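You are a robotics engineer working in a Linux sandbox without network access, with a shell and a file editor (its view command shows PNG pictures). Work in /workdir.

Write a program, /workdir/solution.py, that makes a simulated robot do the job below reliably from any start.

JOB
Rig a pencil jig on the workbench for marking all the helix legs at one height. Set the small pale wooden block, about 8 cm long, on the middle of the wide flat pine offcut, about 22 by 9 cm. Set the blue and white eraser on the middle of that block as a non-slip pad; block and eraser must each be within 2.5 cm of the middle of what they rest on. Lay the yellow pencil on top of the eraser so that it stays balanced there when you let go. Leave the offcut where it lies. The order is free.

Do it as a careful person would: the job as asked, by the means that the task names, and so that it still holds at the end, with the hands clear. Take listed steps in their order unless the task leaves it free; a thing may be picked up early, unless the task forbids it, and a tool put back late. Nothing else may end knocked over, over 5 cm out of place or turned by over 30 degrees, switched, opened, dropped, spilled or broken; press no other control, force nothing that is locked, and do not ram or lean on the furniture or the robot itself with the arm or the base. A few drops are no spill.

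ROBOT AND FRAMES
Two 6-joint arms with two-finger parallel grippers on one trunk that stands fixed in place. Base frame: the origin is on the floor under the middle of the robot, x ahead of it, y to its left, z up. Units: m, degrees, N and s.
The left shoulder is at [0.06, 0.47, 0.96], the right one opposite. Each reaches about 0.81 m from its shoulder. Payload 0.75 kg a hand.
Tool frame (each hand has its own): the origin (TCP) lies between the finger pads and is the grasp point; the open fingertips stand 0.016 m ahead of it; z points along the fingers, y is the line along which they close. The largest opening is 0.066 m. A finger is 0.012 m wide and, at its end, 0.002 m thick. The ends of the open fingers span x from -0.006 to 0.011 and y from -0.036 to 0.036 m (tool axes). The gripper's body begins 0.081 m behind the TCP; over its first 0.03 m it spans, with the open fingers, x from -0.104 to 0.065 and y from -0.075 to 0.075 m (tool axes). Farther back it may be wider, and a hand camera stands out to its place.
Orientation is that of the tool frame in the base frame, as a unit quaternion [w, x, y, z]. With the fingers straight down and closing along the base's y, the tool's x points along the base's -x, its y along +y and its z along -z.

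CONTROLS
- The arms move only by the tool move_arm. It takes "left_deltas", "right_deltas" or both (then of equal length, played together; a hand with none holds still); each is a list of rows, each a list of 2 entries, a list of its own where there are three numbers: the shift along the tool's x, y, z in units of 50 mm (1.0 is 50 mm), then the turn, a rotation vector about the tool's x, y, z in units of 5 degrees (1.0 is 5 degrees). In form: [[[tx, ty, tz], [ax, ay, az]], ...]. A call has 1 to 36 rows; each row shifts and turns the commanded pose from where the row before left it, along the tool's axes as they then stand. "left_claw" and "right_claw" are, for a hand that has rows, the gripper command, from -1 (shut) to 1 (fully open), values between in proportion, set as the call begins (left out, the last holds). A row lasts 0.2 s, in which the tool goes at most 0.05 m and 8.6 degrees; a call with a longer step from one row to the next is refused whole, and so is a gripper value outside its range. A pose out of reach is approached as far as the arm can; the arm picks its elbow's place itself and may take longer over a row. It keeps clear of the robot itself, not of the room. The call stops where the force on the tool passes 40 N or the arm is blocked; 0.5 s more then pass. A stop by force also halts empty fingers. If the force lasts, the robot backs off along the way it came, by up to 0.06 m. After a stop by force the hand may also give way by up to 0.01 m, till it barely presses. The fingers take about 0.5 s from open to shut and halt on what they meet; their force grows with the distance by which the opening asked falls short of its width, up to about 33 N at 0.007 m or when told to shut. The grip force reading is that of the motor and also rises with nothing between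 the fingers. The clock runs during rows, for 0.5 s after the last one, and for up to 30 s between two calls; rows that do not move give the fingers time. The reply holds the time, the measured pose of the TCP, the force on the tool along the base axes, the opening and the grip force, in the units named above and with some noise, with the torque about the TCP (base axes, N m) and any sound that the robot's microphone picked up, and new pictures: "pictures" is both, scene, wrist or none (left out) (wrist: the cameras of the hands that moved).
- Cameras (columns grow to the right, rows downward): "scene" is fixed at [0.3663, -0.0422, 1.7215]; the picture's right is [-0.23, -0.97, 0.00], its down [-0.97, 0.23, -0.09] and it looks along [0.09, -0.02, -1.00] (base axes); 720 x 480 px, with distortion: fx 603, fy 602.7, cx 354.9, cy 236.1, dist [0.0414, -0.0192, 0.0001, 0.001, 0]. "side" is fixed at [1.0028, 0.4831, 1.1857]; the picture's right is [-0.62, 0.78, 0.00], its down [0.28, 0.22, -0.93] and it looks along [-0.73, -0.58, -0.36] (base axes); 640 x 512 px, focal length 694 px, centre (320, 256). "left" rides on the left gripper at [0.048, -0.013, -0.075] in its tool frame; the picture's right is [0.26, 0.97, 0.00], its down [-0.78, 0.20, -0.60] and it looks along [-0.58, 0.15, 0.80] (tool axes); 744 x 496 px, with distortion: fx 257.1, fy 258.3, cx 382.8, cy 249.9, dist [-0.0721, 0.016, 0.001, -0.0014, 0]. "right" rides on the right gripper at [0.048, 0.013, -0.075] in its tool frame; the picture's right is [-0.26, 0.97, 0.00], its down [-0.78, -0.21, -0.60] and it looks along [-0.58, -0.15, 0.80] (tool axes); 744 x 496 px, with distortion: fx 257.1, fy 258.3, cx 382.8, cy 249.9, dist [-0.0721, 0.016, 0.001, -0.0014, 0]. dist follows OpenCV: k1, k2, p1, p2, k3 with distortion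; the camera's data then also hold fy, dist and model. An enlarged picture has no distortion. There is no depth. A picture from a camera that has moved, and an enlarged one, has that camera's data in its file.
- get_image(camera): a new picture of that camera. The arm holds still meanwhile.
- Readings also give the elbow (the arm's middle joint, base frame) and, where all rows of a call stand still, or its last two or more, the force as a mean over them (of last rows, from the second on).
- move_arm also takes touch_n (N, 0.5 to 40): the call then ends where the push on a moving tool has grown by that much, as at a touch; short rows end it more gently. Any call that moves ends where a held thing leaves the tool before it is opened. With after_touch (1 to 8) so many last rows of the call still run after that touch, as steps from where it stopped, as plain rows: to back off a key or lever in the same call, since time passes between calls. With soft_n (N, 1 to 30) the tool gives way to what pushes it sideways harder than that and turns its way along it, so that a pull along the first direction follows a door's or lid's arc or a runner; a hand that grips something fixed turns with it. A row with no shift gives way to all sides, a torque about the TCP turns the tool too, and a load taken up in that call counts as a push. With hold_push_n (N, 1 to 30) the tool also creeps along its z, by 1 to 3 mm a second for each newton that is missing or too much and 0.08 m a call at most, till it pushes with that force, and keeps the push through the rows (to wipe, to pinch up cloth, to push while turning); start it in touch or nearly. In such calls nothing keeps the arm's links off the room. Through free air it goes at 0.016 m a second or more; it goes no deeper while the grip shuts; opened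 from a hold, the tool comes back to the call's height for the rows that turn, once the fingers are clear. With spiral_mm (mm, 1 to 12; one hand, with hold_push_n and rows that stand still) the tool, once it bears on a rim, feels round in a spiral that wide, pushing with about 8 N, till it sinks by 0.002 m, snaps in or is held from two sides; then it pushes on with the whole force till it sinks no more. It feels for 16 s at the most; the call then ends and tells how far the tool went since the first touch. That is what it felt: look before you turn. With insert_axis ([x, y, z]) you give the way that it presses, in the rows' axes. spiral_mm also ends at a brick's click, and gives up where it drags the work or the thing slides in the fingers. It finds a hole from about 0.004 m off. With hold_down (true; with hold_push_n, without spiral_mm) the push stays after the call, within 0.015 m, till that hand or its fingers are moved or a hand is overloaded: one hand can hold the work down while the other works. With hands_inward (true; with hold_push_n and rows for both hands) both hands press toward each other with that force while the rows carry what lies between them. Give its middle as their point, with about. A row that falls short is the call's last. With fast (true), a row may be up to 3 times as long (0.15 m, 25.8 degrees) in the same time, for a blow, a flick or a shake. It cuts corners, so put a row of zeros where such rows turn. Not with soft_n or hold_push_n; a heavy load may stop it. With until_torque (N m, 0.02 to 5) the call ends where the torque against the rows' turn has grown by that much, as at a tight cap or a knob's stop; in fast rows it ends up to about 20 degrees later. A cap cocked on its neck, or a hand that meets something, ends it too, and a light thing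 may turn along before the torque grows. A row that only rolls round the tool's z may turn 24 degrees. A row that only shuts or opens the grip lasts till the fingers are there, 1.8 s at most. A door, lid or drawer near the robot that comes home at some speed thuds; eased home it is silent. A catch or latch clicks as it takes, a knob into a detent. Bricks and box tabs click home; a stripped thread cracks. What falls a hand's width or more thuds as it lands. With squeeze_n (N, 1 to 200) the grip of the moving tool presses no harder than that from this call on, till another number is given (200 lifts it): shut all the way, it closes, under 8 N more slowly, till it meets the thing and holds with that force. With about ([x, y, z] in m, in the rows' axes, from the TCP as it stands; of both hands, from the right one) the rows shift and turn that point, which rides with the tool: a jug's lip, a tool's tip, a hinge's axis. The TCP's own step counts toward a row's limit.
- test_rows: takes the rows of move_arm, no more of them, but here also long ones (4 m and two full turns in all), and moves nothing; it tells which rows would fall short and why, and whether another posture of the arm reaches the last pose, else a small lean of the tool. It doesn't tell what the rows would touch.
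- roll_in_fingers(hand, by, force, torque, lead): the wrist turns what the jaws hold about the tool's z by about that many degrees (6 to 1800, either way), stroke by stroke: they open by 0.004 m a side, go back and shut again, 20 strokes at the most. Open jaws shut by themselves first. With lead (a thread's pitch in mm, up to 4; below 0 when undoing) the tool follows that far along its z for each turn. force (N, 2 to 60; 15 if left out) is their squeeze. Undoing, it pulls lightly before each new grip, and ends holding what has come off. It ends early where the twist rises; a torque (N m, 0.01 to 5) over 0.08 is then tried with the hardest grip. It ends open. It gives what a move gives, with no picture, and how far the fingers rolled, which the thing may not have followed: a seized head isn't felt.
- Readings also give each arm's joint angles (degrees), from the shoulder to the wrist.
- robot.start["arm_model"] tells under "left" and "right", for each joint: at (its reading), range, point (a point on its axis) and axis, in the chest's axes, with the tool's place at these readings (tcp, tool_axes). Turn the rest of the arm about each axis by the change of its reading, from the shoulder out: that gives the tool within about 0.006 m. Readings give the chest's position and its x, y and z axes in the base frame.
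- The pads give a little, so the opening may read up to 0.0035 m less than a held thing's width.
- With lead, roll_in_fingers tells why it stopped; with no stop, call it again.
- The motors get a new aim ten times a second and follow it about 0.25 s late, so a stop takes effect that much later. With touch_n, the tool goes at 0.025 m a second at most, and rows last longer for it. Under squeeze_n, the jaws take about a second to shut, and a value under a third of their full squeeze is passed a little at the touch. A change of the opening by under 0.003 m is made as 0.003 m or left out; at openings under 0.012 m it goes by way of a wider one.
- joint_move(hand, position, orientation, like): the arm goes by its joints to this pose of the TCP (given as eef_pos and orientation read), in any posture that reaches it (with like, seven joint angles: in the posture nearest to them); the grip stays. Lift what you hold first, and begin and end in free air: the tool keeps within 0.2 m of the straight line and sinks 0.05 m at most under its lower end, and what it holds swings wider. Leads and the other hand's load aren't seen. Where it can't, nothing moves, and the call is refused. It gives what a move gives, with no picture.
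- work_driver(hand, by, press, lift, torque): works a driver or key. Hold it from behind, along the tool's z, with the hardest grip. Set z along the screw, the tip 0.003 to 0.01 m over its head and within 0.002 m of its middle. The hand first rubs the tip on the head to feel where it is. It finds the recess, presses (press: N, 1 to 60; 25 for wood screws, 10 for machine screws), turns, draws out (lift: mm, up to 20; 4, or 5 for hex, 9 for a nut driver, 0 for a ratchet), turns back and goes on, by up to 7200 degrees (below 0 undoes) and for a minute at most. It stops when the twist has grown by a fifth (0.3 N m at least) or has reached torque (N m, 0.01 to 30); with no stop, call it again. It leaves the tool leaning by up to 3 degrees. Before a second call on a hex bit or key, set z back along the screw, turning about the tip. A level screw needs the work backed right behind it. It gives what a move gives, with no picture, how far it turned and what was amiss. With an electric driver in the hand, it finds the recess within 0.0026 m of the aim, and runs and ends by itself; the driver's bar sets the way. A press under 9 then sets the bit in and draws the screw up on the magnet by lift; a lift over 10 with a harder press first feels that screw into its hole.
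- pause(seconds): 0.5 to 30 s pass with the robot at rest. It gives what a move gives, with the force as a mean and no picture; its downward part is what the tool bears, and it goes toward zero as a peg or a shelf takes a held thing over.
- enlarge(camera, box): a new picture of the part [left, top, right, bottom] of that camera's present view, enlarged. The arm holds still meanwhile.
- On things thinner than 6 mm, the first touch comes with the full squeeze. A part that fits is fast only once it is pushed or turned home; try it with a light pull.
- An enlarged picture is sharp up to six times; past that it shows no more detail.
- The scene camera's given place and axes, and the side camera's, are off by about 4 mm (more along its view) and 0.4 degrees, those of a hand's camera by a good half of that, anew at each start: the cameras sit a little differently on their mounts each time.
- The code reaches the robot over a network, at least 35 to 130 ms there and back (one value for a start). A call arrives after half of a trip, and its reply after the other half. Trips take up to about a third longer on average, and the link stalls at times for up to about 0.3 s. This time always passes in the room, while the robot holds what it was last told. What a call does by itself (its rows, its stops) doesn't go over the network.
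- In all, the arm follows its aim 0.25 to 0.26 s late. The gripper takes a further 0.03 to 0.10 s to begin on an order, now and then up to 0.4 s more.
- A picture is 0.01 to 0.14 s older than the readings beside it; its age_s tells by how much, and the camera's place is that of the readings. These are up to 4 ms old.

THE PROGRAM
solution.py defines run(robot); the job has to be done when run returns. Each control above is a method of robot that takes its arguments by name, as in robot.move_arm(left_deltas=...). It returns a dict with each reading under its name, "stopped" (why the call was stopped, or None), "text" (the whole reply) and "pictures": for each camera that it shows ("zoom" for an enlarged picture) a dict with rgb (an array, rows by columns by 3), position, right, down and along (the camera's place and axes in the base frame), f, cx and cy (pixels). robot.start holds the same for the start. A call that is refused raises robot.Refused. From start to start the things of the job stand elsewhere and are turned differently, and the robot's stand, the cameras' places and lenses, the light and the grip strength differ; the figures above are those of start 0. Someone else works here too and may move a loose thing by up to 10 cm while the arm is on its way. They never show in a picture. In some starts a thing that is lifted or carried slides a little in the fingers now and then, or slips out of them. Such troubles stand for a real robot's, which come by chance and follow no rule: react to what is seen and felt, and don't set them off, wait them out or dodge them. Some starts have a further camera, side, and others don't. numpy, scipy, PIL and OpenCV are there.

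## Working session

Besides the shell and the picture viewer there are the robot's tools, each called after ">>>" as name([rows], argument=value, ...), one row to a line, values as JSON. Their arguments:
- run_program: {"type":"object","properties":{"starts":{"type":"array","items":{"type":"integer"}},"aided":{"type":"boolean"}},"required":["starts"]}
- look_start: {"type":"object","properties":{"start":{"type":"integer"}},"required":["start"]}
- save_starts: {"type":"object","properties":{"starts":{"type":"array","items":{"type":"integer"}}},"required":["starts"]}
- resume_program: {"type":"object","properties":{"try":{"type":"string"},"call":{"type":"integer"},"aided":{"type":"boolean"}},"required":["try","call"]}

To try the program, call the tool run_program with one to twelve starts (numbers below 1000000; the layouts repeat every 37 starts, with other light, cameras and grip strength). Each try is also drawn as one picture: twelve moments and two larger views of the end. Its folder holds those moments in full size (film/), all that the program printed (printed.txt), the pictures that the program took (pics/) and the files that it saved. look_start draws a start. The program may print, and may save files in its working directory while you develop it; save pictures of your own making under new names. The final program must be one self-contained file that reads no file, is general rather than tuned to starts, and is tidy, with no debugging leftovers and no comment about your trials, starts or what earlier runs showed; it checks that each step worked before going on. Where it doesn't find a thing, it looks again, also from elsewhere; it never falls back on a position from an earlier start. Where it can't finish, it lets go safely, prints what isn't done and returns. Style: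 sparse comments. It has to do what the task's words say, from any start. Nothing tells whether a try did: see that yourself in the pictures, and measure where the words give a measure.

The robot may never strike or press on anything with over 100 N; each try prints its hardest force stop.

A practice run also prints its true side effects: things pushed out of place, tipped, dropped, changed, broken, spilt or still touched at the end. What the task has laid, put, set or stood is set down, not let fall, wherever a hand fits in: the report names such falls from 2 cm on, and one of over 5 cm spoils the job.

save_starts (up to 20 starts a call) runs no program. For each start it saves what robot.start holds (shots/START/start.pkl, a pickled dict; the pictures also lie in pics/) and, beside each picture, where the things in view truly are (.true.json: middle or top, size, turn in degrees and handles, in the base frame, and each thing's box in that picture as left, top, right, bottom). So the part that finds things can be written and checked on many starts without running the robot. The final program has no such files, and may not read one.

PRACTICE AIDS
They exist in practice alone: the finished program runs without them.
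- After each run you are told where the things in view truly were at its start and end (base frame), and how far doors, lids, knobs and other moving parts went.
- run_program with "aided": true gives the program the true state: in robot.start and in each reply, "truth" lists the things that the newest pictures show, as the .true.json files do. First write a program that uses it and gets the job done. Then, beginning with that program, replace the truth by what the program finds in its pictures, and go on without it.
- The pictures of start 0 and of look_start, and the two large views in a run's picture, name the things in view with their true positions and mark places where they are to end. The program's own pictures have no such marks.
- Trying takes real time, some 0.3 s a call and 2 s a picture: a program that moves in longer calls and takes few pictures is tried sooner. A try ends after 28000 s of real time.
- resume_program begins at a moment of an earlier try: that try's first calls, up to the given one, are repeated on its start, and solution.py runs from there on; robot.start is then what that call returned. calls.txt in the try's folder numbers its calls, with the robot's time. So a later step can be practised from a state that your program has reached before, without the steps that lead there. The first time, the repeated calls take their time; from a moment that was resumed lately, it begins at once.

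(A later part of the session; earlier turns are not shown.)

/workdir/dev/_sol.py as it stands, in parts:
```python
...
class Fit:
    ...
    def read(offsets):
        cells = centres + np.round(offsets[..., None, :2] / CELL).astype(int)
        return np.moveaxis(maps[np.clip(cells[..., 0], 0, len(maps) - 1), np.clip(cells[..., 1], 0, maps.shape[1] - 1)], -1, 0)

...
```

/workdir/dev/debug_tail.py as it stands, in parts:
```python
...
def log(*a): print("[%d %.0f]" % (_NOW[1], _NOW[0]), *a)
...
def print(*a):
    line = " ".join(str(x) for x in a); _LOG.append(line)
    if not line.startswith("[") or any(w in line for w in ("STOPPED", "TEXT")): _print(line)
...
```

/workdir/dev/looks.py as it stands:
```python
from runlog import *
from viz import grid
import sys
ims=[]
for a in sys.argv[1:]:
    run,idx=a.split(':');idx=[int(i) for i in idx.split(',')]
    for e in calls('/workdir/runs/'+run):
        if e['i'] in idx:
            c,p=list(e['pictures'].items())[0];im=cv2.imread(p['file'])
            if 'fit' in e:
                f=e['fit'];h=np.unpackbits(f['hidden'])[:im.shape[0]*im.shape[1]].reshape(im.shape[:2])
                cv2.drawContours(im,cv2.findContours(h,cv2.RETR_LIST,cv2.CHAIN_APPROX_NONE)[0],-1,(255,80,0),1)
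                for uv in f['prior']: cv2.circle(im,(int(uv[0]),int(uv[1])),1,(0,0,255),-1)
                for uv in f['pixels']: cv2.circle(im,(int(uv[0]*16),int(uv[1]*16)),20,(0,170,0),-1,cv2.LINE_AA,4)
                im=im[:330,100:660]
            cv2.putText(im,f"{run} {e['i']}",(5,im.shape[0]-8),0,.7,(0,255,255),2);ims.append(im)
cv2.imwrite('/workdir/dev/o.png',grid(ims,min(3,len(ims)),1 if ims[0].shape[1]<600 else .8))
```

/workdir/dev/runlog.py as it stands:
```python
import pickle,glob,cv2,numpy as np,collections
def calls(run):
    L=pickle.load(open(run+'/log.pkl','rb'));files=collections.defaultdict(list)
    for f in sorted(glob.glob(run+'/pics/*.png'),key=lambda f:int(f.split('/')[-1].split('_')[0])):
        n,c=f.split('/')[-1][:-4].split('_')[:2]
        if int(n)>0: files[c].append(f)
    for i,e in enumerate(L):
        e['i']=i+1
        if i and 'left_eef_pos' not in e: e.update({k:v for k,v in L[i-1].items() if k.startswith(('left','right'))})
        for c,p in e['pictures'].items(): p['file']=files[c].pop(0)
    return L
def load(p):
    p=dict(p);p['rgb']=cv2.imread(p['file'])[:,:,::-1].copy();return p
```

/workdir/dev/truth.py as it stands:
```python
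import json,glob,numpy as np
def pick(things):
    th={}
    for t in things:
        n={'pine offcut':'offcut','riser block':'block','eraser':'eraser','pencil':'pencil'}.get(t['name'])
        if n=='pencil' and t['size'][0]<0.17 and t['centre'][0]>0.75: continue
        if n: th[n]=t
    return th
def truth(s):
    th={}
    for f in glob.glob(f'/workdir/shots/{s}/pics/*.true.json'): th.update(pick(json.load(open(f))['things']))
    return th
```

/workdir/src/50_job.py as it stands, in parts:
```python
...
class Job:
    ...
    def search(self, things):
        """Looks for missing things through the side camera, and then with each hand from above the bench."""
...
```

View /workdir/dev/o.png

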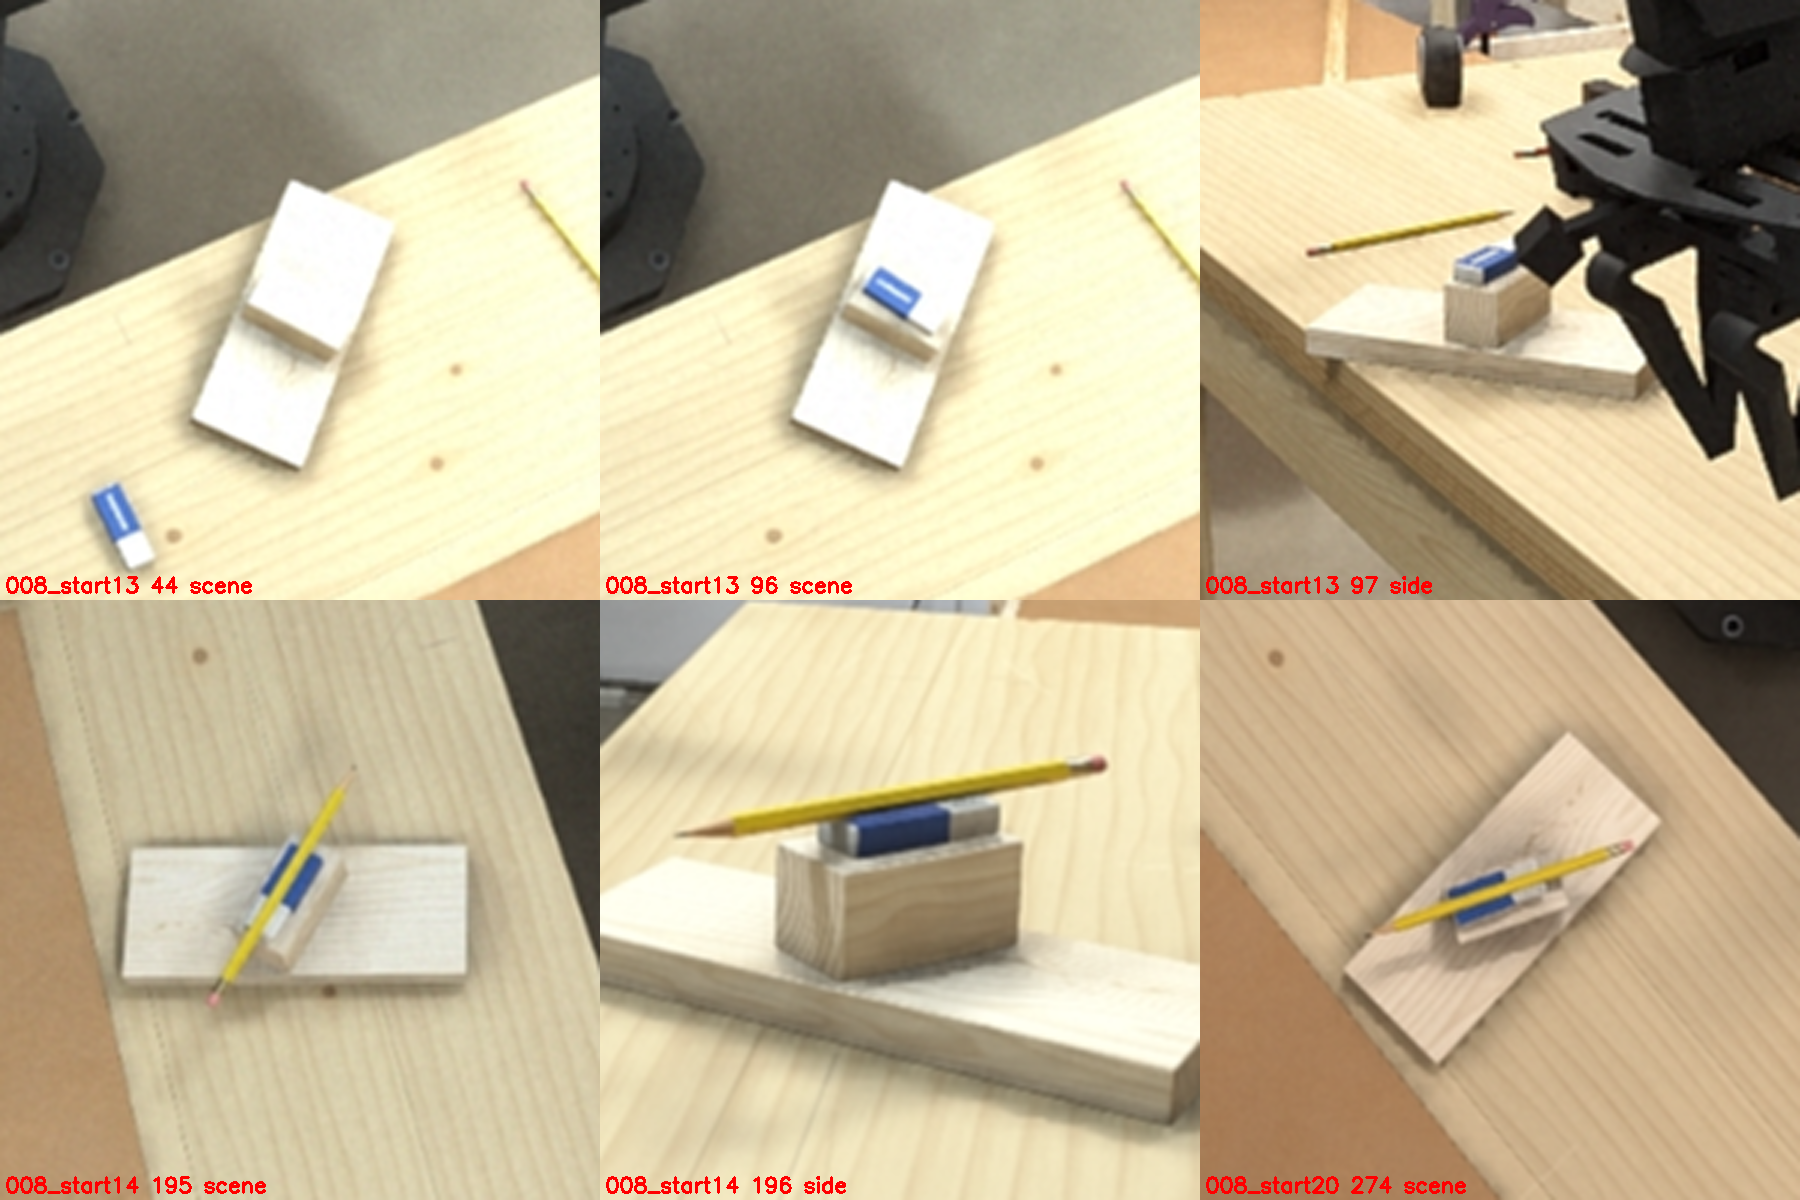

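```bash
cd /workdir; python - <<'E'
import glob,re
for d in sorted(glob.glob('runs/00[78]_*')):
    try: L=open(d+'/log.txt').read().split('\n')
    except: continue
    for i,l in enumerate(L):
        if 'PLAN pencil' in l:
            out=[d[5:],re.search(r'pencil (.*?) ->',l).group(1)]
            for m in L[i+1:]:
                if 'PLAN' in m or 'SURVEY' in m: break
                if ' contact' in m or ' grip ' in m or 'Trouble' in m or 'SLIDE' in m: out.append(m.split('] ',1)[-1].strip())
            print(' | '.join(out)[:230])
E
grep -n -A22 "PLAN pencil" runs/008_start16/log.txt | cut -c1-200 | head -60
```

```text
007_start10 | left heading -20 skew -0 tilt 22 0.036 | contact 0.7 | grip 0.0066 [-0.9 -0.5  0.7] | contact 4.1
007_start11 | left heading -73 skew 0 tilt 40 0.036 | contact -3.4 | grip 0.0068 [-0.6 -4.4 -3. ] | contact -0.0
007_start12 | left heading -85 skew 7 tilt 22 0.036 | contact -3.7 | grip 0.0 [3.4 0.6 2.1]
007_start12 | left heading -85 skew 7 tilt 22 0.036 | contact -3.6 | grip 0.0059 [-1.1 -0.4 -3. ] | contact -3.1
007_start2 | left heading 23 skew 0 tilt 22 0.036 | contact -2.9 | grip 0.0068 [ 0.  -2.7 -2.9] | contact -1.9
007_start3 | left heading -69 skew 0 tilt 31 0.036 | contact -1.8 | grip 0.0062 [-0.8 -2.4 -1.4] | contact 0.1
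007_start4 | left heading -30 skew 0 tilt 22 0.036 | contact -0.2 | grip 0.0067 [ 0.3 -1.   0.3] | contact -1.0
007_start5 | left heading -79 skew 0 tilt 19 0.036 | contact 1.5 | grip 0.006 [-0.6 -3.4  2. ] | contact 3.0
007_start6 | left heading -0 skew 0 tilt 19 0.036 | contact -1.7 | grip 0.0067 [-0.1 -4.1 -1.6] | contact -2.6
007_start7 | left heading 2 skew 0 tilt 19 0.036 | contact -2.1 | grip 0.0067 [-0.1 -2.2 -2.1] | contact -1.1
007_start8 | left heading -103 skew 0 tilt 40 0.036 | contact 1.5 | grip 0.0065 [-0.7 -3.2  2.2] | contact 5.3
007_start9 | left heading 10 skew 0 tilt 19 0.036 | contact -2.0 | grip 0.0068 [-1.5 -0.6 -2.3] | contact -1.0
008_start14 | left heading 2 skew 0 tilt 19 0.036 | contact -3.3 | grip 0.0064 [ 0.3 -5.3 -4.1] | contact -2.8
008_start14 | right heading 82 skew -7 tilt 46 0.036 | contact -0.6 | grip 0.0064 [ 1.4  3.2 -1.2] | SLIDE [-4.4  0.6  0. ] q 0.69 true [-4.9  0.7 20. ] | contact 0.2
008_start14 | right heading 45 skew 0 tilt 43 0.036 | Trouble: the pencil isn't where it was.
008_start14 | right heading 45 skew 0 tilt 43 0.036 | Trouble: the pencil isn't where it was.
008_start14 | right heading 45 skew 0 tilt 37 0.036 | Trouble: the pencil isn't where it was.
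008_start14 | right heading 45 skew 0 tilt 37 0.036 | Trouble: the pencil isn't where it was.
008_start14 | right heading 45 skew 0 tilt 43 0.036 | Trouble: the pencil isn't where it was.
008_start14 | right heading 45 skew 0 tilt 49 0.036 | Trouble: the pencil isn't where it was.
008_start14 | right heading 45 skew 0 tilt 49 0.036 | Trouble: the pencil isn't where it was.
008_start14 | right heading 45 skew 0 tilt 37 0.036 | Trouble: the pencil isn't where it was.
008_start14 | right heading 45 skew 0 tilt 49 0.036 | Trouble: the pencil isn't where it was.
008_start14 | right heading 45 skew 0 tilt 43 0.036 | Trouble: the pencil isn't where it was.
008_start14 | right heading 45 skew 0 tilt 37 0.036 | Trouble: the pencil isn't where it was.
008_start14 | right heading 45 skew 0 tilt 49 0.036 | Trouble: the pencil isn't where it was.
008_start15 | left heading -17 skew 0 tilt 22 0.036 | contact 1.1 | grip 0.0067 [ 3.4 -2.   0.8] | SLIDE [-3.9 -1.4 -0. ] q 0.68 true [-5.8 -0.7 19. ] | contact 1.8
008_start16 | right heading 21 skew 28 tilt 43 0.036 | contact 3.8 | grip 0.0081 [1.2 1.7 5. ] | Trouble: the pencil isn't in the fingers.
008_start16 | right heading 18 skew 21 tilt 43 0.036 | contact 3.6 | grip 0.0086 [1.3 1.3 3.9] | Trouble: the pencil isn't in the fingers.
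008_start16 | right heading 29 skew 21 tilt 37 0.036 | contact 4.5 | grip 0.0083 [4.1 1.9 4.9] | Trouble: the pencil isn't in the fingers.
008_start16 | right heading 29 skew 14 tilt 37 0.036 | contact 4.0 | grip 0.0081 [ 2.9 -0.3  3.4] | SLIDE [-5.2 -3.2 -0. ] q 0.69 true [-4.4 -0.9 16. ] | contact 6.0
008_start18 | left heading -13 skew -0 tilt 19 0.036 | contact -4.4 | grip 0.0066 [ 2.2  3.2 -5.6] | contact 2.2
008_start18 | right heading 52 skew 7 tilt 43 0.036 | contact -1.6 | grip 0.0066 [ 2.4 -0.1 -2.9] | SLIDE [-0.5 -1.6 -0. ] q 0.46 true [-1.2 -1.6 21. ] | contact 1.3
008_start19 | right heading 57 skew -28 tilt 43 0.036 | contact 2.6 | grip 0.0 [1.7 3.8 8.1] | Trouble: the fingers didn't shut on the pencil.
008_start19 | right heading 62 skew -21 tilt 46 0.036 | contact 0.7 | grip 0.0061 [0.2 2.6 0.9] | SLIDE [-0.3  0.5 -0. ] q 0.49 true [-2.  1. 17.] | contact 3.2
008_start20 | left heading -39 skew -0 tilt 25 0.036 | contact -4.5 | grip 0.0067 [ 0.  -3.3 -5. ] | Trouble: the eraser isn't where it was. | contact 0.1
008_start20 | left heading -39 skew 0 tilt 25 0.036 | contact -4.2 | grip 0.0067 [ 1.2 -5.3 -5. ] | SLIDE [-3.2  0.   0. ] q nan true [-1.8 -0.8 23. ] | contact -4.0
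008_start20 | left heading 13 skew 35 tilt 31 0.036 | Trouble: the pencil isn't where it was.
008_start20 | left heading 13 skew 35 tilt 31 0.036 | Trouble: the pencil isn't where it was.
008_start20 | left heading 13 skew 35 tilt 37 0.036 | Trouble: the pencil isn't where it was.
008_start20 | left heading 6 skew 28 tilt 25 0.036 | Trouble: the pencil isn't where it was.
008_start20 | left heading -22 skew 0 tilt 25 0.036 | Trouble: the left arm doesn't get to its place.
008_start20 | left heading -23 skew 0 tilt 19 0.036 | Trouble: the left arm doesn't get to its place.
008_start20 | left heading -23 skew 0 tilt 37 0.036 | contact -2.5 | grip 0.0212 [ 2.7  0.5 -3.5] | Trouble: the fingers didn't shut on the pencil.
008_start20 | left heading 5 skew 28 tilt 43 0.036 | Trouble: the pencil isn't where it was.
008_start20 | left heading 12 skew 35 tilt 43 0.036 | Trouble: the pencil isn't where it was.
008_start20 | left heading 5 skew 28 tilt 31 0.036 | Trouble: the pencil isn't where it was.
008_start20 | left heading 12 skew 35 tilt 37 0.036 | Trouble: the pencil isn't where it was.
008_start21 | left heading -63 skew 21 tilt 46 0.036 | contact -0.4 | grip 0.0077 [ 4.7  1.6 -0. ] | SLIDE [ 0.   0.4 -0. ] q 0.41 true [-1.  -0.1 19. ] | contact 2.8
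008_start22 | left heading 14 skew 0 tilt 43 0.036 | contact 0.5 | grip 0.0067 [ 1.7 -2.1 -0.5] | Trouble: the eraser isn't where it was. | contact 0.2
008_start22 | left heading 12 skew 0 tilt 43 0.036 | contact 0.1 | grip 0.0067 [-0.9 -3.3 -0.6] | SLIDE [-2.2  0.5  0. ] q 0.70 true [ 1.6  1.2 20. ] | contact 0.9
008_start6 | left heading -0 skew 0 tilt 19 0.036 | contact -1.7 | grip 0.0067 [ 2.3 -3.7 -2.7] | SLIDE [-1.9 -0.2 -0. ] q 0.59 true [-1.  -0.3 24. ] | contact -2.7
008_start7 | left heading 2 skew 0 tilt 19 0.036 | contact -2.7 | grip 0.0067 [ 2.   6.1 -3.8] | SLIDE [ 2.7  3.6 -0. ] q 0.67 true [ 5.2  2.2 21. ] | contact 0.4
157:[111 138] PLAN pencil right heading 21 skew 28 tilt 43 0.036 -> [ 0.5098 -0.0795  0.869 ] 15.0 True cross 1
158-[113 148]   go right err [ 0.2 -1.3 -4.4] reach 0.558 lag [-0.01 -0.14  0.3   0.02 -0.77  0.31] sag [-0.11 -0.29  0.33 -0.32 -0.19  0.22] [-5.0, -10.8, 1.5] 0.0351
159-[114 148] LOOK pencil rot [ 1.3 -2.8  0.1] t [-6.9  4.  -0.7] off 0.70 blo 0.63 era 0.57 pen 0.60 
160-[115 150]   go right err [-0.7 -1.2 -8.6] reach 0.570 lag [-0.32 -0.08  0.18 -0.27 -0.92  0.78] sag [-0.14 -0.63  0.55 -0.13 -0.64  0.35] [-13.6, -23.1, 2.5] 0.0351
161-[116 150] LOOK pencil rot [ 0.3 -2.8 -0.5] t [-6.1  6.3 -2.2] off 0.68 blo nan era 0.56 pen 0.58 
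162-[117 152]   go right err [ 0.6 -1.1 -2.9] reach 0.567 lag [ 0.11 -0.08  1.18 -0.53 -1.11  0.99] sag [-0.16 -1.07  0.57 -0.12 -0.75  0.66] [2.6, 3.0, 5.7] 0.0351
163-[118 152] LOOK pencil rot [-0.3 -2.9 -0.6] t [-5.9  7.2 -2.5] off nan blo nan era 0.48 pen 0.50 
164-[119 154]   go right err [ 0.2 -0.5 -2.6] reach 0.566 lag [ 0.13 -0.17  1.11 -0.33 -0.97  0.62] sag [-0.05 -1.26  0.78 -0.38 -0.94  0.87] [3.5, 6.3, 4.7] 0.0351
165-[120 154] LOOK pencil rot [ 0.1 -2.7 -0.5] t [-5.6  7.4 -2.3] off nan blo nan era nan pen 0.49 
166-[121 155]   lower [ 0.3 -0.8 21.8] [ 0.14 -0.14  1.04 -0.45 -0.96  0.73] [0.5, -2.1, 4.3]
167-[122 156]   lower [ 0.3 -0.6 21.3] [ 0.13 -0.02  1.03 -0.4  -1.01  0.82] [-2.7, -4.1, 7.5]
168-[123 157]   lower [ 0.4 -0.2 21.3] [ 0.12  0.06  1.27 -0.62 -1.27  1.09] [-4.9, -7.2, 9.5]
169-[124 158]   lower [ 0.4 -0.1 21.2] [ 0.06  0.19  1.34 -0.49 -1.51  1.08] [-8.8, -13.7, 10.4]
170-[124 158]   contact 3.8
171-[125 161]   grip 0.0081 [1.2 1.7 5. ]
172-[126 162] STOPPED stopped in row 4 (right hand): the held thing left the tool; the commanded pose is now the measured one
173-Trouble: the pencil isn't in the fingers.
174-[127 165]   go right err [-1.1 -0.7 -4.5] reach 0.582 lag [-0.04 -1.55 -0.56 -0.01 -0.07 -0.17] sag [0. 0. 0. 0. 0. 0.] [-1.6, -2.6, -9.7] 0.0
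175-[128 170]   go right err [ 1.3 -0.7 -4.7] reach 0.337 lag [ 1.19  0.33 -0.87 -1.89  0.62  1.85] sag [-0.02 -0.24 -0.16 -0.09 -0.14 -0.05] [-10.4, 4.2, -6.8] 0.0
176-[129 170]   find pencil 0.62
177-[129 170]   find eraser 1.57
178-[129 170]   guess offcut 1.12
179-[129 170]   find offcut 0.8
--
191:[130 170] PLAN pencil right heading 18 skew 21 tilt 43 0.036 -> [ 0.5099 -0.0796  0.869 ] 15.0 True cross 1
192-[132 179]   go right err [-5.7  4.7 11.6] reach 0.563 lag [ 0.18  1.28 -1.19  0.02  0.57 -0.32] sag [ 1.03 -0.38 -0.47 -1.74  0.45  1.73] [-12.8, -25.1, -1.7] 0.0359
193-[133 180]   go right err [-3.   2.7 -2. ] reach 0.563 lag [-0.2   1.19 -1.04  0.18  0.39 -0.15] sag [ 0.34  0.19 -0.79 -0.13  0.42 -0.2 ] [-13.3, -24.8, -1.6] 0.0359
194-[134 180] LOOK pencil rot [ 1.4 -2.7 -0. ] t [-6.4  3.7 -0.2] off 0.70 blo 0.63 era 0.58 pen 0.61 
195-[135 183]   go right err [ 0.1 -0.6 -1.9] reach 0.574 lag [-0.18  1.24 -1.36  0.1   0.4   0.07] sag [-0.04  0.02 -0.7   0.03  0.4  -0.1 ] [-14.4, -24.1, 2.7] 0.0359
196-[136 183] LOOK pencil rot [ 0.4 -2.9 -0.7] t [-5.5  6.7 -1.7] off 0.68 blo 0.67 era 0.59 pen 0.60 
197-[137 185]   go right err [ 0.7 -1.  -1.7] reach 0.573 lag [ 0.18  1.   -0.18 -0.23 -0.08  0.22] sag [-0.03 -0.02 -0.96  0.16  0.5  -0.05] [-4.5, -9.5, 3.5] 0.0359
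198-[138 185] LOOK pencil rot [-0.2 -2.9 -0.9] t [-5.6  7.4 -1.8] off nan blo nan era 0.48 pen 0.58 
199-[139 187]   go right err [0.4 1.2 0.9] reach 0.571 lag [ 0.13  0.81  0.61 -0.49 -0.52  0.49] sag [ 0.02 -0.2  -0.58 -0.08  0.09  0.1 ] [3.2, 5.4, 4.6] 0.0359
200-[140 187] LOOK pencil rot [ 0.2 -2.8 -0.8] t [-5.2  7.2 -1.7] off nan blo nan era nan pen 0.61 
201-[141 188]   lower [-0.4  1.1 23.4] [ 0.1   1.03 -0.23 -0.1   0.27 -0.13] [4.7, 8.1, 4.6]
202-[142 189]   lower [-0.7  1.  22. ] [ 0.05  1.14 -0.41  0.09  0.34 -0.24] [4.0, 7.3, 4.2]
203-[143 190]   lower [-0.8  0.9 21.1] [ 0.07  1.28 -0.45 -0.16  0.35 -0.06] [-4.5, -6.0, 6.9]
204-[144 191]   lower [-0.5  1.4 21.2] [ 0.    1.29 -0.11 -0.13  0.06 -0.06] [2.1, 2.0, 5.2]
205-[145 192]   lower [-0.4  1.8 21. ] [-0.05  1.41 -0.12  0.09  0.1  -0.25] [-3.9, -3.4, 7.6]
206-[145 192]   contact 3.6
207-[146 195]   grip 0.0086 [1.3 1.3 3.9]
208-[147 197] STOPPED stopped in row 4 (right hand): the held thing left the tool; the commanded pose is now the measured one
209-Trouble: the pencil isn't in the fingers.
210-[148 199]   go right err [-1.6  0.9 -7. ] reach 0.585 lag [-0.08 -1.72 -0.73 -0.1   0.47  0.19] sag [0. 0. 0. 0. 0. 0.] [-1.6, -1.5, -8.3] 0.0
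211-[149 204]   go right err [ 1.  -1.3 -3.2] reach 0.337 lag [ 1.18  0.15 -0.71 -1.74  0.56  1.76] sag [-0.05 -0.4  -0.33 -0.15  0.3   0.18] [-10.6, 5.0, -6.2] 0.0
212-[150 204]   find pencil 0.61
213-[150 204]   find eraser 1.57
--
227:[151 204] PLAN pencil right heading 29 skew 21 tilt 37 0.036 -> [ 0.5099 -0.0796  0.869 ] 15.0 True cross 1
228-[153 214]   go right err [-6.2  4.6 10.9] reach 0.562 lag [ 0.1   0.92 -0.49  0.15 -0.11  0.16] sag [ 1.02 -0.57 -0.32 -1.59  0.39  1.64] [-12.3, -22.0, -2.4] 0.0359
229-[154 215]   go right err [-3.3  1.8 -4.7] reach 0.562 lag [-0.21  0.75  0.32 -0.   -0.43  0.24] sag [ 0.26 -0.1  -0.18  0.   -0.01  0.28] [-7.8, -10.1, 1.8] 0.0359
230-[155 215] LOOK pencil rot [ 0.5 -2.8 -0.6] t [-6.2  3.6 -2.9] off 0.70 blo 0.57 era 0.58 pen 0.61 
231-[156 218]   go right err [ 0.1  0.2 -0. ] reach 0.573 lag [-0.09  1.14 -0.98 -0.55  0.26  0.69] sag [-0.05 -0.36 -0.08 -0.09 -0.26  0.33] [-15.7, -23.2, 2.4] 0.0359
232-[157 218] LOOK pencil rot [-0.4 -2.7 -1.1] t [-4.6  6.5 -3.8] off 0.69 blo 0.62 era 0.63 pen 0.59 
233-[158 220]   go right err [1.6 0.3 1.7] reach 0.571 lag [ 0.21  1.21 -0.21  0.    0.31  0.32] sag [ 0.02 -0.17 -0.58 -0.4   0.15  0.57] [-1.3, -3.5, 4.0] 0.0359
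234-[159 220] LOOK pencil rot [-0.3 -2.6 -1.2] t [-3.9  6.6 -4.2] off 0.73 blo 0.67 era 0.55 pen 0.58 
235-[160 222]   go right err [-0.  -0.1 -1.9] reach 0.570 lag [ 0.17  0.92  0.05 -0.13  0.    0.34] sag [ 0.05 -0.11 -0.6  -0.07  0.35  0.35] [-3.9, -7.1, 5.4] 0.0359
236-[161 222] LOOK pencil rot [-0.1 -2.8 -1.1] t [-3.5  6.3 -3.8] off nan blo 0.41 era nan pen 0.60 
237-[162 223]   lower [ 0.5  0.8 23.8] [0.12 1.02 0.07 0.06 0.17 0.16] [-4.7, -9.9, 3.9]
238-[163 224]   lower [ 0.3  0.3 22.1] [ 0.13  1.02  0.21 -0.19 -0.18  0.4 ] [-6.5, -12.4, 5.2]
```

```bash
cd /workdir; grep -n -B7 "Trouble: the eraser isn't where" runs/008_start20/log.txt runs/008_start22/log.txt | cut -c1-220; grep -h "LOOK eraser.*held" runs/008_*/log.txt | cut -c1-150; grep -h "LOOK block" runs/008_start13/log.txt | cut -c1-150 | head -20
```

```text
runs/008_start20/log.txt-230-[184 210]   lower [-0.7  0.4 12.9] [ 0.04  0.87  0.45  0.86 -0.35 -0.68] [1.4, 0.2, 13.3]
runs/008_start20/log.txt-231-[185 211]   lower [-0.4  0.3 12.9] [ 0.04  1.11  0.47  0.77 -0.51 -0.69] [0.0, 0.8, 14.5]
runs/008_start20/log.txt-232-[185 211]   contact -4.5
runs/008_start20/log.txt-233-[186 214]   grip 0.0067 [ 0.  -3.3 -5. ]
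runs/008_start20/log.txt-234-[187 216]   go left err [-1.3  4.9 -1.7] reach 0.447 lag [-0.27 -1.56 -0.73  1.31  0.12 -1.04] sag [ 0.01 -0.73  0.34  0.49 -0.1  -0.08] [0.3, -0.8, -8.6] 0.0067
runs/008_start20/log.txt-235-[188 219]   go left err [1.3 0.6 1.5] reach 0.553 lag [-0.43  0.52 -0.7   0.43  0.28 -0.45] sag [-0.39 -0.59 -0.33  1.16 -0.05 -0.92] [-21.2, 15.0, -4.5] 0.0067
runs/008_start20/log.txt-236-[189 219] LOOK eraser rot [ 2.6  0.9 -0.8] t [3.6 0.1 0.2] off 0.78 blo nan era 0.24 held [  4.3  -2.3 -13.1] [0.18  0.008 0.007]
runs/008_start20/log.txt:237:Trouble: the eraser isn't where it was.
--
runs/008_start22/log.txt-246-[188 246]   contact 0.5
runs/008_start22/log.txt-247-[189 249]   grip 0.0067 [ 1.7 -2.1 -0.5]
runs/008_start22/log.txt-248-[190 252]   go left err [ 0.9  1.  -1.3] reach 0.520 lag [ 0.1  -1.98 -0.17  0.78  0.06 -0.41] sag [ 0.11 -0.68  0.33  0.99 -0.4  -0.45] [-2.7, 2.5, -9.2] 0.0067
runs/008_start22/log.txt-249-[191 255]   go left err [-1.1  0.3 -1. ] reach 0.567 lag [ 0.02  0.23  0.36  0.03 -1.02  0.28] sag [ 0.02 -0.77  0.23  0.93 -0.11 -0.5 ] [-25.4, 18.4, -2.7] 0.0067
runs/008_start22/log.txt-250-[192 255] LOOK eraser rot [-0.2 -0.4  0.8] t [ 3.3 -5.  -2.8] off 0.62 blo nan era 0.57 held [  0.7   0.7 -14.7] [0.18  0.008 0.007]
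runs/008_start22/log.txt-251-[193 257]   go left err [-1.7 -1.4 -1.4] reach 0.568 lag [ 0.06  0.39  0.03  0.56 -1.01 -0.16] sag [ 0.12 -0.9   0.55  0.18 -0.85  0.16] [-12.7, 10.4, 1.6] 0.0067
runs/008_start22/log.txt-252-[194 257] LOOK eraser rot [-0.4 -0.5  0.7] t [ 2.4 -4.4 -2.2] off 0.65 blo 0.39 era 0.18 held [  1.3   0.6 -14.1] [0.18  0.008 0.007]
runs/008_start22/log.txt:253:Trouble: the eraser isn't where it was.
[174 217] LOOK eraser rot [ 0.7 -0.2 -1.5] t [ 0.9  6.4 -5.5] off 0.62 blo 0.69 era 0.50 held [ -0.8  -3.5 -11.6] [0.18  0.008 0.007]
[176 219] LOOK eraser rot [ 0.2  0.2 -1.5] t [ 1.5  6.8 -4.3] off 0.68 blo 0.59 era 0.42 held [  0.1  -3.6 -11.4] [0.18  0.008 0.007]
[167 199] LOOK eraser rot [-2.1 -1.5  2.5] t [-1.3 -8.4 -1.7] off 0.69 blo 0.49 era 0.58 held [-10.2   6.8 -15.8] [0.18  0.008 0.007]
[169 201] LOOK eraser rot [-2.3 -1.5  1.5] t [-1.4 -8.3 -1.5] off 0.69 blo 0.55 era 0.58 held [-10.2   7.3 -16.3] [0.18  0.008 0.007]
[191 268] LOOK eraser rot [-0.2 -2.6 -0.8] t [-6.3  5.5 -3.7] off 0.66 blo 0.25 era 0.54 held [ -1.4  -9.9 -19.8] [0.18  0.008 0.007]
[193 270] LOOK eraser rot [-0.3 -2.5 -0.6] t [-6.7  6.3 -3.3] off 0.64 blo 0.34 era 0.54 held [ -0.8 -10.5 -20.1] [0.18  0.008 0.007]
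[174 211] LOOK eraser rot [-0.9 -3.3  0. ] t [-9.9 17.6 -2.5] off nan blo 0.70 era 0.52 held [  0.7 -10.3 -16.7] [0.18  0.008 0.007]
[176 214] LOOK eraser rot [-0.3 -2.6  1. ] t [-9.2 17.4 -2.4] off 0.62 blo 0.60 era 0.53 held [  0.6 -11.1 -16.5] [0.18  0.008 0.007]
[146 181] LOOK eraser rot [ 1.3 -3.9 -1. ] t [-6.8 -8.   3. ] off 0.58 blo nan era 0.50 held [ 13.1   6.1 -19.4] [0.18  0.008 0.007]
[148 183] LOOK eraser rot [ 2.6 -3.4 -1. ] t [-0.6 -6.1 -1.1] off 0.63 blo 0.67 era 0.48 held [ 12.1   6.7 -19.4] [0.18  0.008 0.007]
[189 219] LOOK eraser rot [ 2.6  0.9 -0.8] t [3.6 0.1 0.2] off 0.78 blo nan era 0.24 held [  4.3  -2.3 -13.1] [0.18  0.008 0.007]
[244 281] LOOK eraser rot [ 2.1  0.7 -0.4] t [2.8 2.  0.4] off 0.78 blo nan era nan held [  2.8  -2.8 -12.1] [0.18  0.008 0.007]
[246 283] LOOK eraser rot [ 2.1  0.8 -0.3] t [ 3.   2.2 -0. ] off 0.78 blo 0.70 era 0.60 held [  3.2  -2.6 -13. ] [0.18  0.008 0.007]
[128 166] LOOK eraser rot [-0.8 -3.9 -0.9] t [-10.9 -16.4   5.4] off 0.71 blo nan era 0.54 held [  7.3  17.5 -24.9] [0.18  0.008 0.007]
[130 168] LOOK eraser rot [-1.2 -4.1 -0.8] t [-11.8 -15.6   4.9] off 0.72 blo 0.53 era 0.56 held [  7.   17.  -24.9] [0.18  0.008 0.007]
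[192 255] LOOK eraser rot [-0.2 -0.4  0.8] t [ 3.3 -5.  -2.8] off 0.62 blo nan era 0.57 held [  0.7   0.7 -14.7] [0.18  0.008 0.007]
[194 257] LOOK eraser rot [-0.4 -0.5  0.7] t [ 2.4 -4.4 -2.2] off 0.65 blo 0.39 era 0.18 held [  1.3   0.6 -14.1] [0.18  0.008 0.007]
[240 318] LOOK eraser rot [-0.4 -0.5  0.8] t [ 3.3 -4.5 -3. ] off 0.62 blo nan era 0.56 held [  3.8   1.  -14.9] [0.18  0.008 0.007]
[242 320] LOOK eraser rot [-0.6 -0.2  0.7] t [ 3.  -3.8 -2.3] off 0.65 blo 0.34 era 0.41 held [  3.7   1.4 -14.6] [0.18  0.008 0.007]
[194 218] LOOK eraser rot [-3.4 -2.1  0.2] t [-1.  -2.9  5.4] off 0.72 blo 0.64 era 0.56 held [  1.4   6.4 -17.8] [0.18  0.008 0.007]
[196 220] LOOK eraser rot [-2.4 -2.5  0.4] t [-1.1 -4.4  5.2] off 0.72 blo 0.25 era 0.55 held [  1.6   6.8 -17.9] [0.18  0.008 0.007]
[217 262] LOOK eraser rot [ 1.6 -0.  -2.4] t [ 2.5  2.5 -0.1] off 0.73 blo 0.56 era nan held [  5.4  -0.6 -16.2] [0.18  0.008 0.007]
[219 264] LOOK eraser rot [ 1.7 -0.  -2.5] t [ 2.4  2.4 -0.3] off 0.72 blo 0.44 era nan held [  4.8  -0.1 -16. ] [0.18  0.008 0.007]
[7 16] LOOK block rot [ 1.3  1.5 -0. ] t [-0.5 -3.3 -1.3] off 0.66 era 0.61 pen nan blo 0.61 
[9 19] LOOK block rot [ 1.6  1.4 -0. ] t [-1.  -3.6 -2. ] off 0.69 era 0.60 pen nan blo 0.58 
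[11 20] LOOK block rot [ 1.7  1.  -0.1] t [-0.9 -3.8 -2.2] off 0.68 era 0.61 pen nan blo 0.51 
[13 23] LOOK block rot [ 1.7  0.9 -0.2] t [-0.7 -4.  -2.2] off 0.63 era 0.60 pen nan blo 0.65 
[47 67] LOOK block rot [ 6.7 -1.4 -5. ] t [-8.   3.  -4.6] off 0.61 era 0.60 pen nan blo 0.16 
[78 110] LOOK block rot [1.7 1.1 0.2] t [-0.6  1.2  1. ] off 0.63 blo 0.35 pen 0.66 held [  5.7   0.8 -16.7] [0.062 0.022 0.012]
[80 112] LOOK block rot [1.6 1.1 0.1] t [-0.6  1.6  0.7] off 0.64 blo 0.26 pen 0.66 held [  4.8   0.9 -16.9] [0.062 0.022 0.012]
```

```bash
cd /workdir/dev; python looks.py 008_start20:189,244,246 008_start22:194 008_start13:78,80 008_start7:217,219 008_start16:193 && echo ok
```

```text
ok
```

View /workdir/dev/o.png

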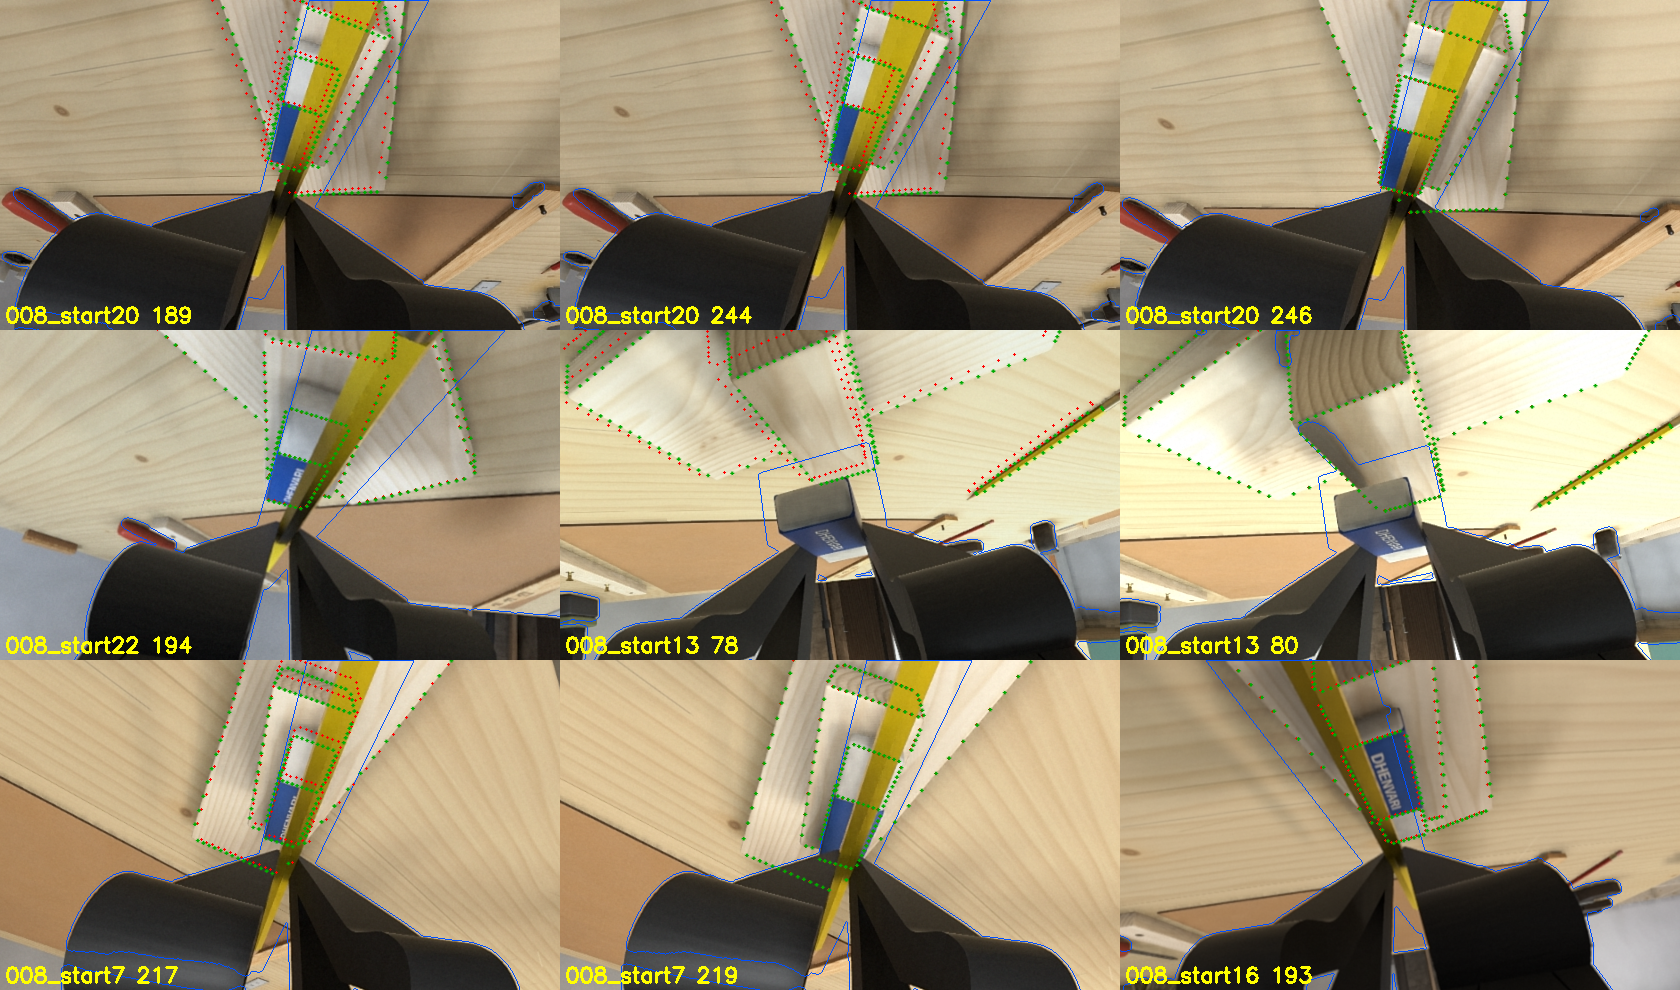

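```bash
cd /workdir/dev; cat runs 2>/dev/null; cat ../runs/008_start16/printed.txt | head -20; python - <<'E'
from runlog import *
from truth import pick
import glob,re
for d in sorted(glob.glob('/workdir/runs/00[5-8]_*')):
    try: L=pickle.load(open(d+'/log.pkl','rb'))
    except: continue
    last={};out=[];held=False
    for i,e in enumerate(L):
        kw=e.get('kw',{})
        if e.get('pictures') and e.get('truth'):
            th=pick(e['truth'])
            for n,t in th.items():
                c=np.array(t['centre'])
                if n in last and np.linalg.norm(c-last[n][0])>0.004:
                    dist=min(np.linalg.norm(np.array(e[s+'_eef_pos'])-c) for s in('left','right')) if 'left_eef_pos' in e else 1
                    closed=any(L[j].get('kw',{}).get('squeeze_n') for j in range(last[n][1],i))
                    w=min(e.get('left_grip_width',1),e.get('right_grip_width',1))
                    if not closed and dist>0.035: out.append(f"{i+1}:{n} {((c-last[n][0])*1000).round().astype(int).tolist()} z{c[2]:.3f} d{dist:.2f}")
                last[n]=(c,i)
    print(d.split('/')[-1],out[:6])
E
```

```text
Trouble: the eraser isn't where it was.
[126 162] STOPPED stopped in row 4 (right hand): the held thing left the tool; the commanded pose is now the measured one
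Trouble: the pencil isn't in the fingers.
[147 197] STOPPED stopped in row 4 (right hand): the held thing left the tool; the commanded pose is now the measured one
Trouble: the pencil isn't in the fingers.
[168 231] STOPPED stopped in row 4 (right hand): the held thing left the tool; the commanded pose is now the measured one
Trouble: the pencil isn't in the fingers.
The jig is rigged.
005_start0 ['24:block [-85, 128, 5] z0.875 d1.00', '26:block [1, -1, -28] z0.847 d1.00', '35:block [0, 3, -9] z0.838 d1.00', '64:eraser [-40, 252, -2] z0.897 d1.00', '66:eraser [2, 0, -28] z0.869 d1.00', '72:eraser [-1, -2, -6] z0.863 d1.00']
005_start2 ['24:block [-49, -8, 5] z0.863 d1.00', '26:block [-1, 2, -27] z0.836 d1.00', '31:block [2, -2, -17] z0.819 d1.00', '57:block [69, 179, 13] z0.883 d1.00', '59:block [1, 0, -29] z0.854 d1.00', '72:block [1, 0, -16] z0.838 d1.00']
006_start0 ['23:block [10, -10, -27] z0.853 d1.00', '33:block [0, 2, -15] z0.838 d1.00', '38:eraser [-23, -84, 0] z0.806 d1.00', '71:eraser [8, -10, -25] z0.877 d1.00', '82:eraser [1, 5, -14] z0.863 d1.00', '104:pencil [-7, -21, -21] z0.896 d1.00']
006_start1 ['22:block [1, 9, -19] z0.860 d1.00', '35:block [-1, 0, -22] z0.838 d1.00', '65:eraser [2, 9, -18] z0.883 d1.00', '77:eraser [-1, 1, -20] z0.863 d1.00', '98:pencil [-3, -7, -86] z0.823 d1.00', '110:pencil [6, 6, -20] z0.803 d1.00']
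007_start10 ['24:block [4, 7, -36] z0.868 d1.00', '41:block [3, -2, -29] z0.839 d1.00', '53:eraser [-46, -49, 0] z0.806 d1.00', '76:eraser [1, 7, -38] z0.880 d1.00', '86:eraser [4, 0, -16] z0.864 d1.00', '115:pencil [-1, 2, -23] z0.896 d1.00']
007_start11 ['24:block [2, -2, -26] z0.849 d1.00', '31:block [3, 1, -9] z0.840 d1.00', '66:eraser [-2, 4, -71] z0.826 d1.00', '78:eraser [5, -1, -20] z0.806 d1.00', '112:eraser [3, 0, -35] z0.874 d1.00', '120:eraser [2, -8, -7] z0.867 d1.00']
007_start12 ['21:block [7, -15, -15] z0.869 d1.00', '35:block [3, -2, -28] z0.841 d1.00', '66:eraser [-3, 3, -79] z0.822 d1.00', '75:eraser [5, -1, -16] z0.806 d1.00', '85:eraser [58, -16, 0] z0.806 d1.00', '88:eraser [38, -11, 0] z0.806 d1.00']
007_start13 ['25:block [0, 8, -17] z0.870 d1.00']
007_start2 ['23:block [6, -5, -38] z0.851 d1.00', '38:block [-1, 6, -30] z0.821 d1.00', '65:block [-2, -2, -19] z0.866 d1.00', '83:block [2, -3, -26] z0.840 d1.00', '119:eraser [2, -11, -79] z0.829 d1.00', '130:eraser [3, 6, -21] z0.808 d1.00']
007_start3 ['24:block [-11, -2, -32] z0.866 d1.00', '41:block [0, 3, -26] z0.840 d1.00', '79:eraser [-14, -6, -42] z0.876 d1.00', '94:eraser [2, 4, -12] z0.864 d1.00', '126:pencil [-5, -8, -23] z0.898 d1.00', '137:pencil [-1, 0, -25] z0.873 d1.00']
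007_start4 ['24:block [-2, 3, -24] z0.869 d1.00', '39:block [5, 5, -29] z0.840 d1.00', '69:eraser [-3, -2, -15] z0.885 d1.00', '82:eraser [3, 4, -22] z0.863 d1.00', '111:pencil [-3, 0, -18] z0.898 d1.00', '124:pencil [3, 4, -26] z0.872 d1.00']
007_start5 ['24:block [-1, -4, -19] z0.870 d1.00', '41:block [-2, -4, -31] z0.839 d1.00', '74:eraser [-1, 4, -75] z0.831 d1.00', '85:eraser [-2, 2, -24] z0.807 d1.00', '95:eraser [-10, -44, 0] z0.806 d1.00', '98:eraser [-11, -47, 0] z0.806 d1.00']
007_start6 ['23:block [2, -9, -19] z0.869 d1.00', '36:block [-2, -1, -31] z0.838 d1.00', '70:eraser [-3, 2, -74] z0.830 d1.00', '82:eraser [5, -3, -24] z0.806 d1.00', '143:eraser [3, -9, -8] z0.896 d1.00', '159:eraser [-2, -4, -32] z0.864 d1.00']
007_start7 ['21:block [3, 7, -27] z0.861 d1.00', '38:block [-1, -5, -22] z0.839 d1.00', '74:eraser [-4, -57, 0] z0.806 d1.00', '105:eraser [-2, 4, -77] z0.825 d1.00', '120:eraser [4, -2, -18] z0.807 d1.00', '175:eraser [4, 5, -15] z0.888 d1.00']
007_start8 ['26:block [-1, 13, -13] z0.867 d1.00', '38:block [4, -3, -28] z0.839 d1.00', '71:eraser [-3, 13, -17] z0.885 d1.00', '82:eraser [2, 1, -19] z0.866 d1.00', '111:pencil [1, -7, -26] z0.894 d1.00', '120:pencil [0, 2, -21] z0.873 d1.00']
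007_start9 ['26:block [5, 17, -26] z0.862 d1.00', '44:block [4, 3, -22] z0.840 d1.00', '78:eraser [5, -2, -74] z0.832 d1.00', '88:eraser [-3, 5, -24] z0.808 d1.00', '125:eraser [4, 8, -27] z0.887 d1.00', '141:eraser [3, 1, -17] z0.870 d1.00']
008_start13 ['24:block [-1, 3, -21] z0.860 d1.00', '39:block [4, 0, -20] z0.840 d1.00', '80:eraser [0, 0, -17] z0.885 d1.00', '91:eraser [-1, 1, -19] z0.866 d1.00']
008_start14 ['23:block [-4, 9, -26] z0.860 d1.00', '42:block [4, 1, -19] z0.841 d1.00', '79:eraser [1, 8, -25] z0.884 d1.00', '96:eraser [0, 2, -19] z0.865 d1.00', '126:pencil [-4, -7, -78] z0.834 d1.00', '146:pencil [1, 1, -29] z0.805 d1.00']
008_start15 ['24:block [-1, -4, -26] z0.850 d1.00', '42:block [-1, 0, -30] z0.820 d1.00', '67:block [0, -14, -22] z0.866 d1.00', '89:block [0, -2, -25] z0.841 d1.00', '124:eraser [0, -13, -22] z0.884 d1.00', '141:eraser [0, -3, -20] z0.864 d1.00']
008_start16 ['22:block [-5, 8, -26] z0.865 d1.00', '46:block [0, 3, -23] z0.842 d1.00', '51:block [0, 2, -4] z0.838 d1.00', '56:eraser [31, 85, 0] z0.806 d1.00', '90:eraser [-1, -1, -26] z0.882 d1.00', '105:eraser [1, 1, -18] z0.864 d1.00']
008_start17 ['22:block [-7, -6, -11] z0.866 d1.00', '36:block [-4, 1, -26] z0.840 d1.00', '69:eraser [-9, -3, -83] z0.828 d1.00', '97:eraser [-1, 6, -41] z0.787 d1.00', '102:eraser [-21, -6, -781] z0.006 d1.00']
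008_start18 ['23:block [-7, 17, -27] z0.865 d1.00', '48:block [8, 3, -23] z0.842 d1.00', '53:block [-1, 3, -4] z0.838 d1.00', '84:eraser [-6, 19, -20] z0.884 d1.00', '98:eraser [-1, 1, -20] z0.864 d1.00', '129:pencil [3, 7, -84] z0.829 d1.00']
008_start19 ['23:block [-7, -3, -23] z0.865 d1.00', '44:block [4, 1, -23] z0.842 d1.00', '49:block [1, -1, -4] z0.838 d1.00', '81:eraser [-10, 2, -24] z0.880 d1.00', '99:eraser [2, -3, -14] z0.866 d1.00', '148:pencil [-1, -7, -22] z0.898 d1.00']
008_start20 ['33:block [3, 5, -23] z0.858 d1.00', '52:block [3, -2, -19] z0.839 d1.00', '86:eraser [6, 1, -77] z0.830 d1.00', '103:eraser [-7, 3, -22] z0.808 d1.00', '141:eraser [-2, 10, -24] z0.888 d1.00', '160:eraser [3, -5, -23] z0.865 d1.00']
008_start21 ['23:block [-5, 5, -26] z0.862 d1.00', '38:block [-2, 4, -20] z0.842 d1.00', '43:block [1, -1, -4] z0.838 d1.00', '48:eraser [-42, -23, 0] z0.806 d1.00', '85:eraser [-9, 5, -25] z0.883 d1.00', '101:eraser [4, -2, -18] z0.865 d1.00']
008_start22 ['23:block [0, 3, -40] z0.847 d1.00', '39:block [3, 0, -27] z0.820 d1.00', '62:block [0, -2, -29] z0.864 d1.00', '74:block [6, -3, -24] z0.840 d1.00', '110:eraser [-5, -2, -69] z0.826 d1.00', '117:eraser [4, 1, -18] z0.808 d1.00']
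008_start6 ['23:block [0, -8, -15] z0.868 d1.00', '42:block [1, -2, -29] z0.839 d1.00', '79:eraser [-3, 3, -71] z0.823 d1.00', '102:eraser [5, -5, -15] z0.808 d1.00', '144:eraser [-1, -4, -17] z0.888 d1.00', '168:eraser [-1, -3, -24] z0.864 d1.00']
008_start7 ['21:block [3, 6, -24] z0.862 d1.00', '42:block [-1, -3, -23] z0.839 d1.00', '86:eraser [-18, 52, 0] z0.806 d1.00', '89:eraser [-3, 9, 0] z0.806 d1.00', '121:eraser [-3, 9, -66] z0.829 d1.00', '138:eraser [3, -4, -22] z0.807 d1.00']
```

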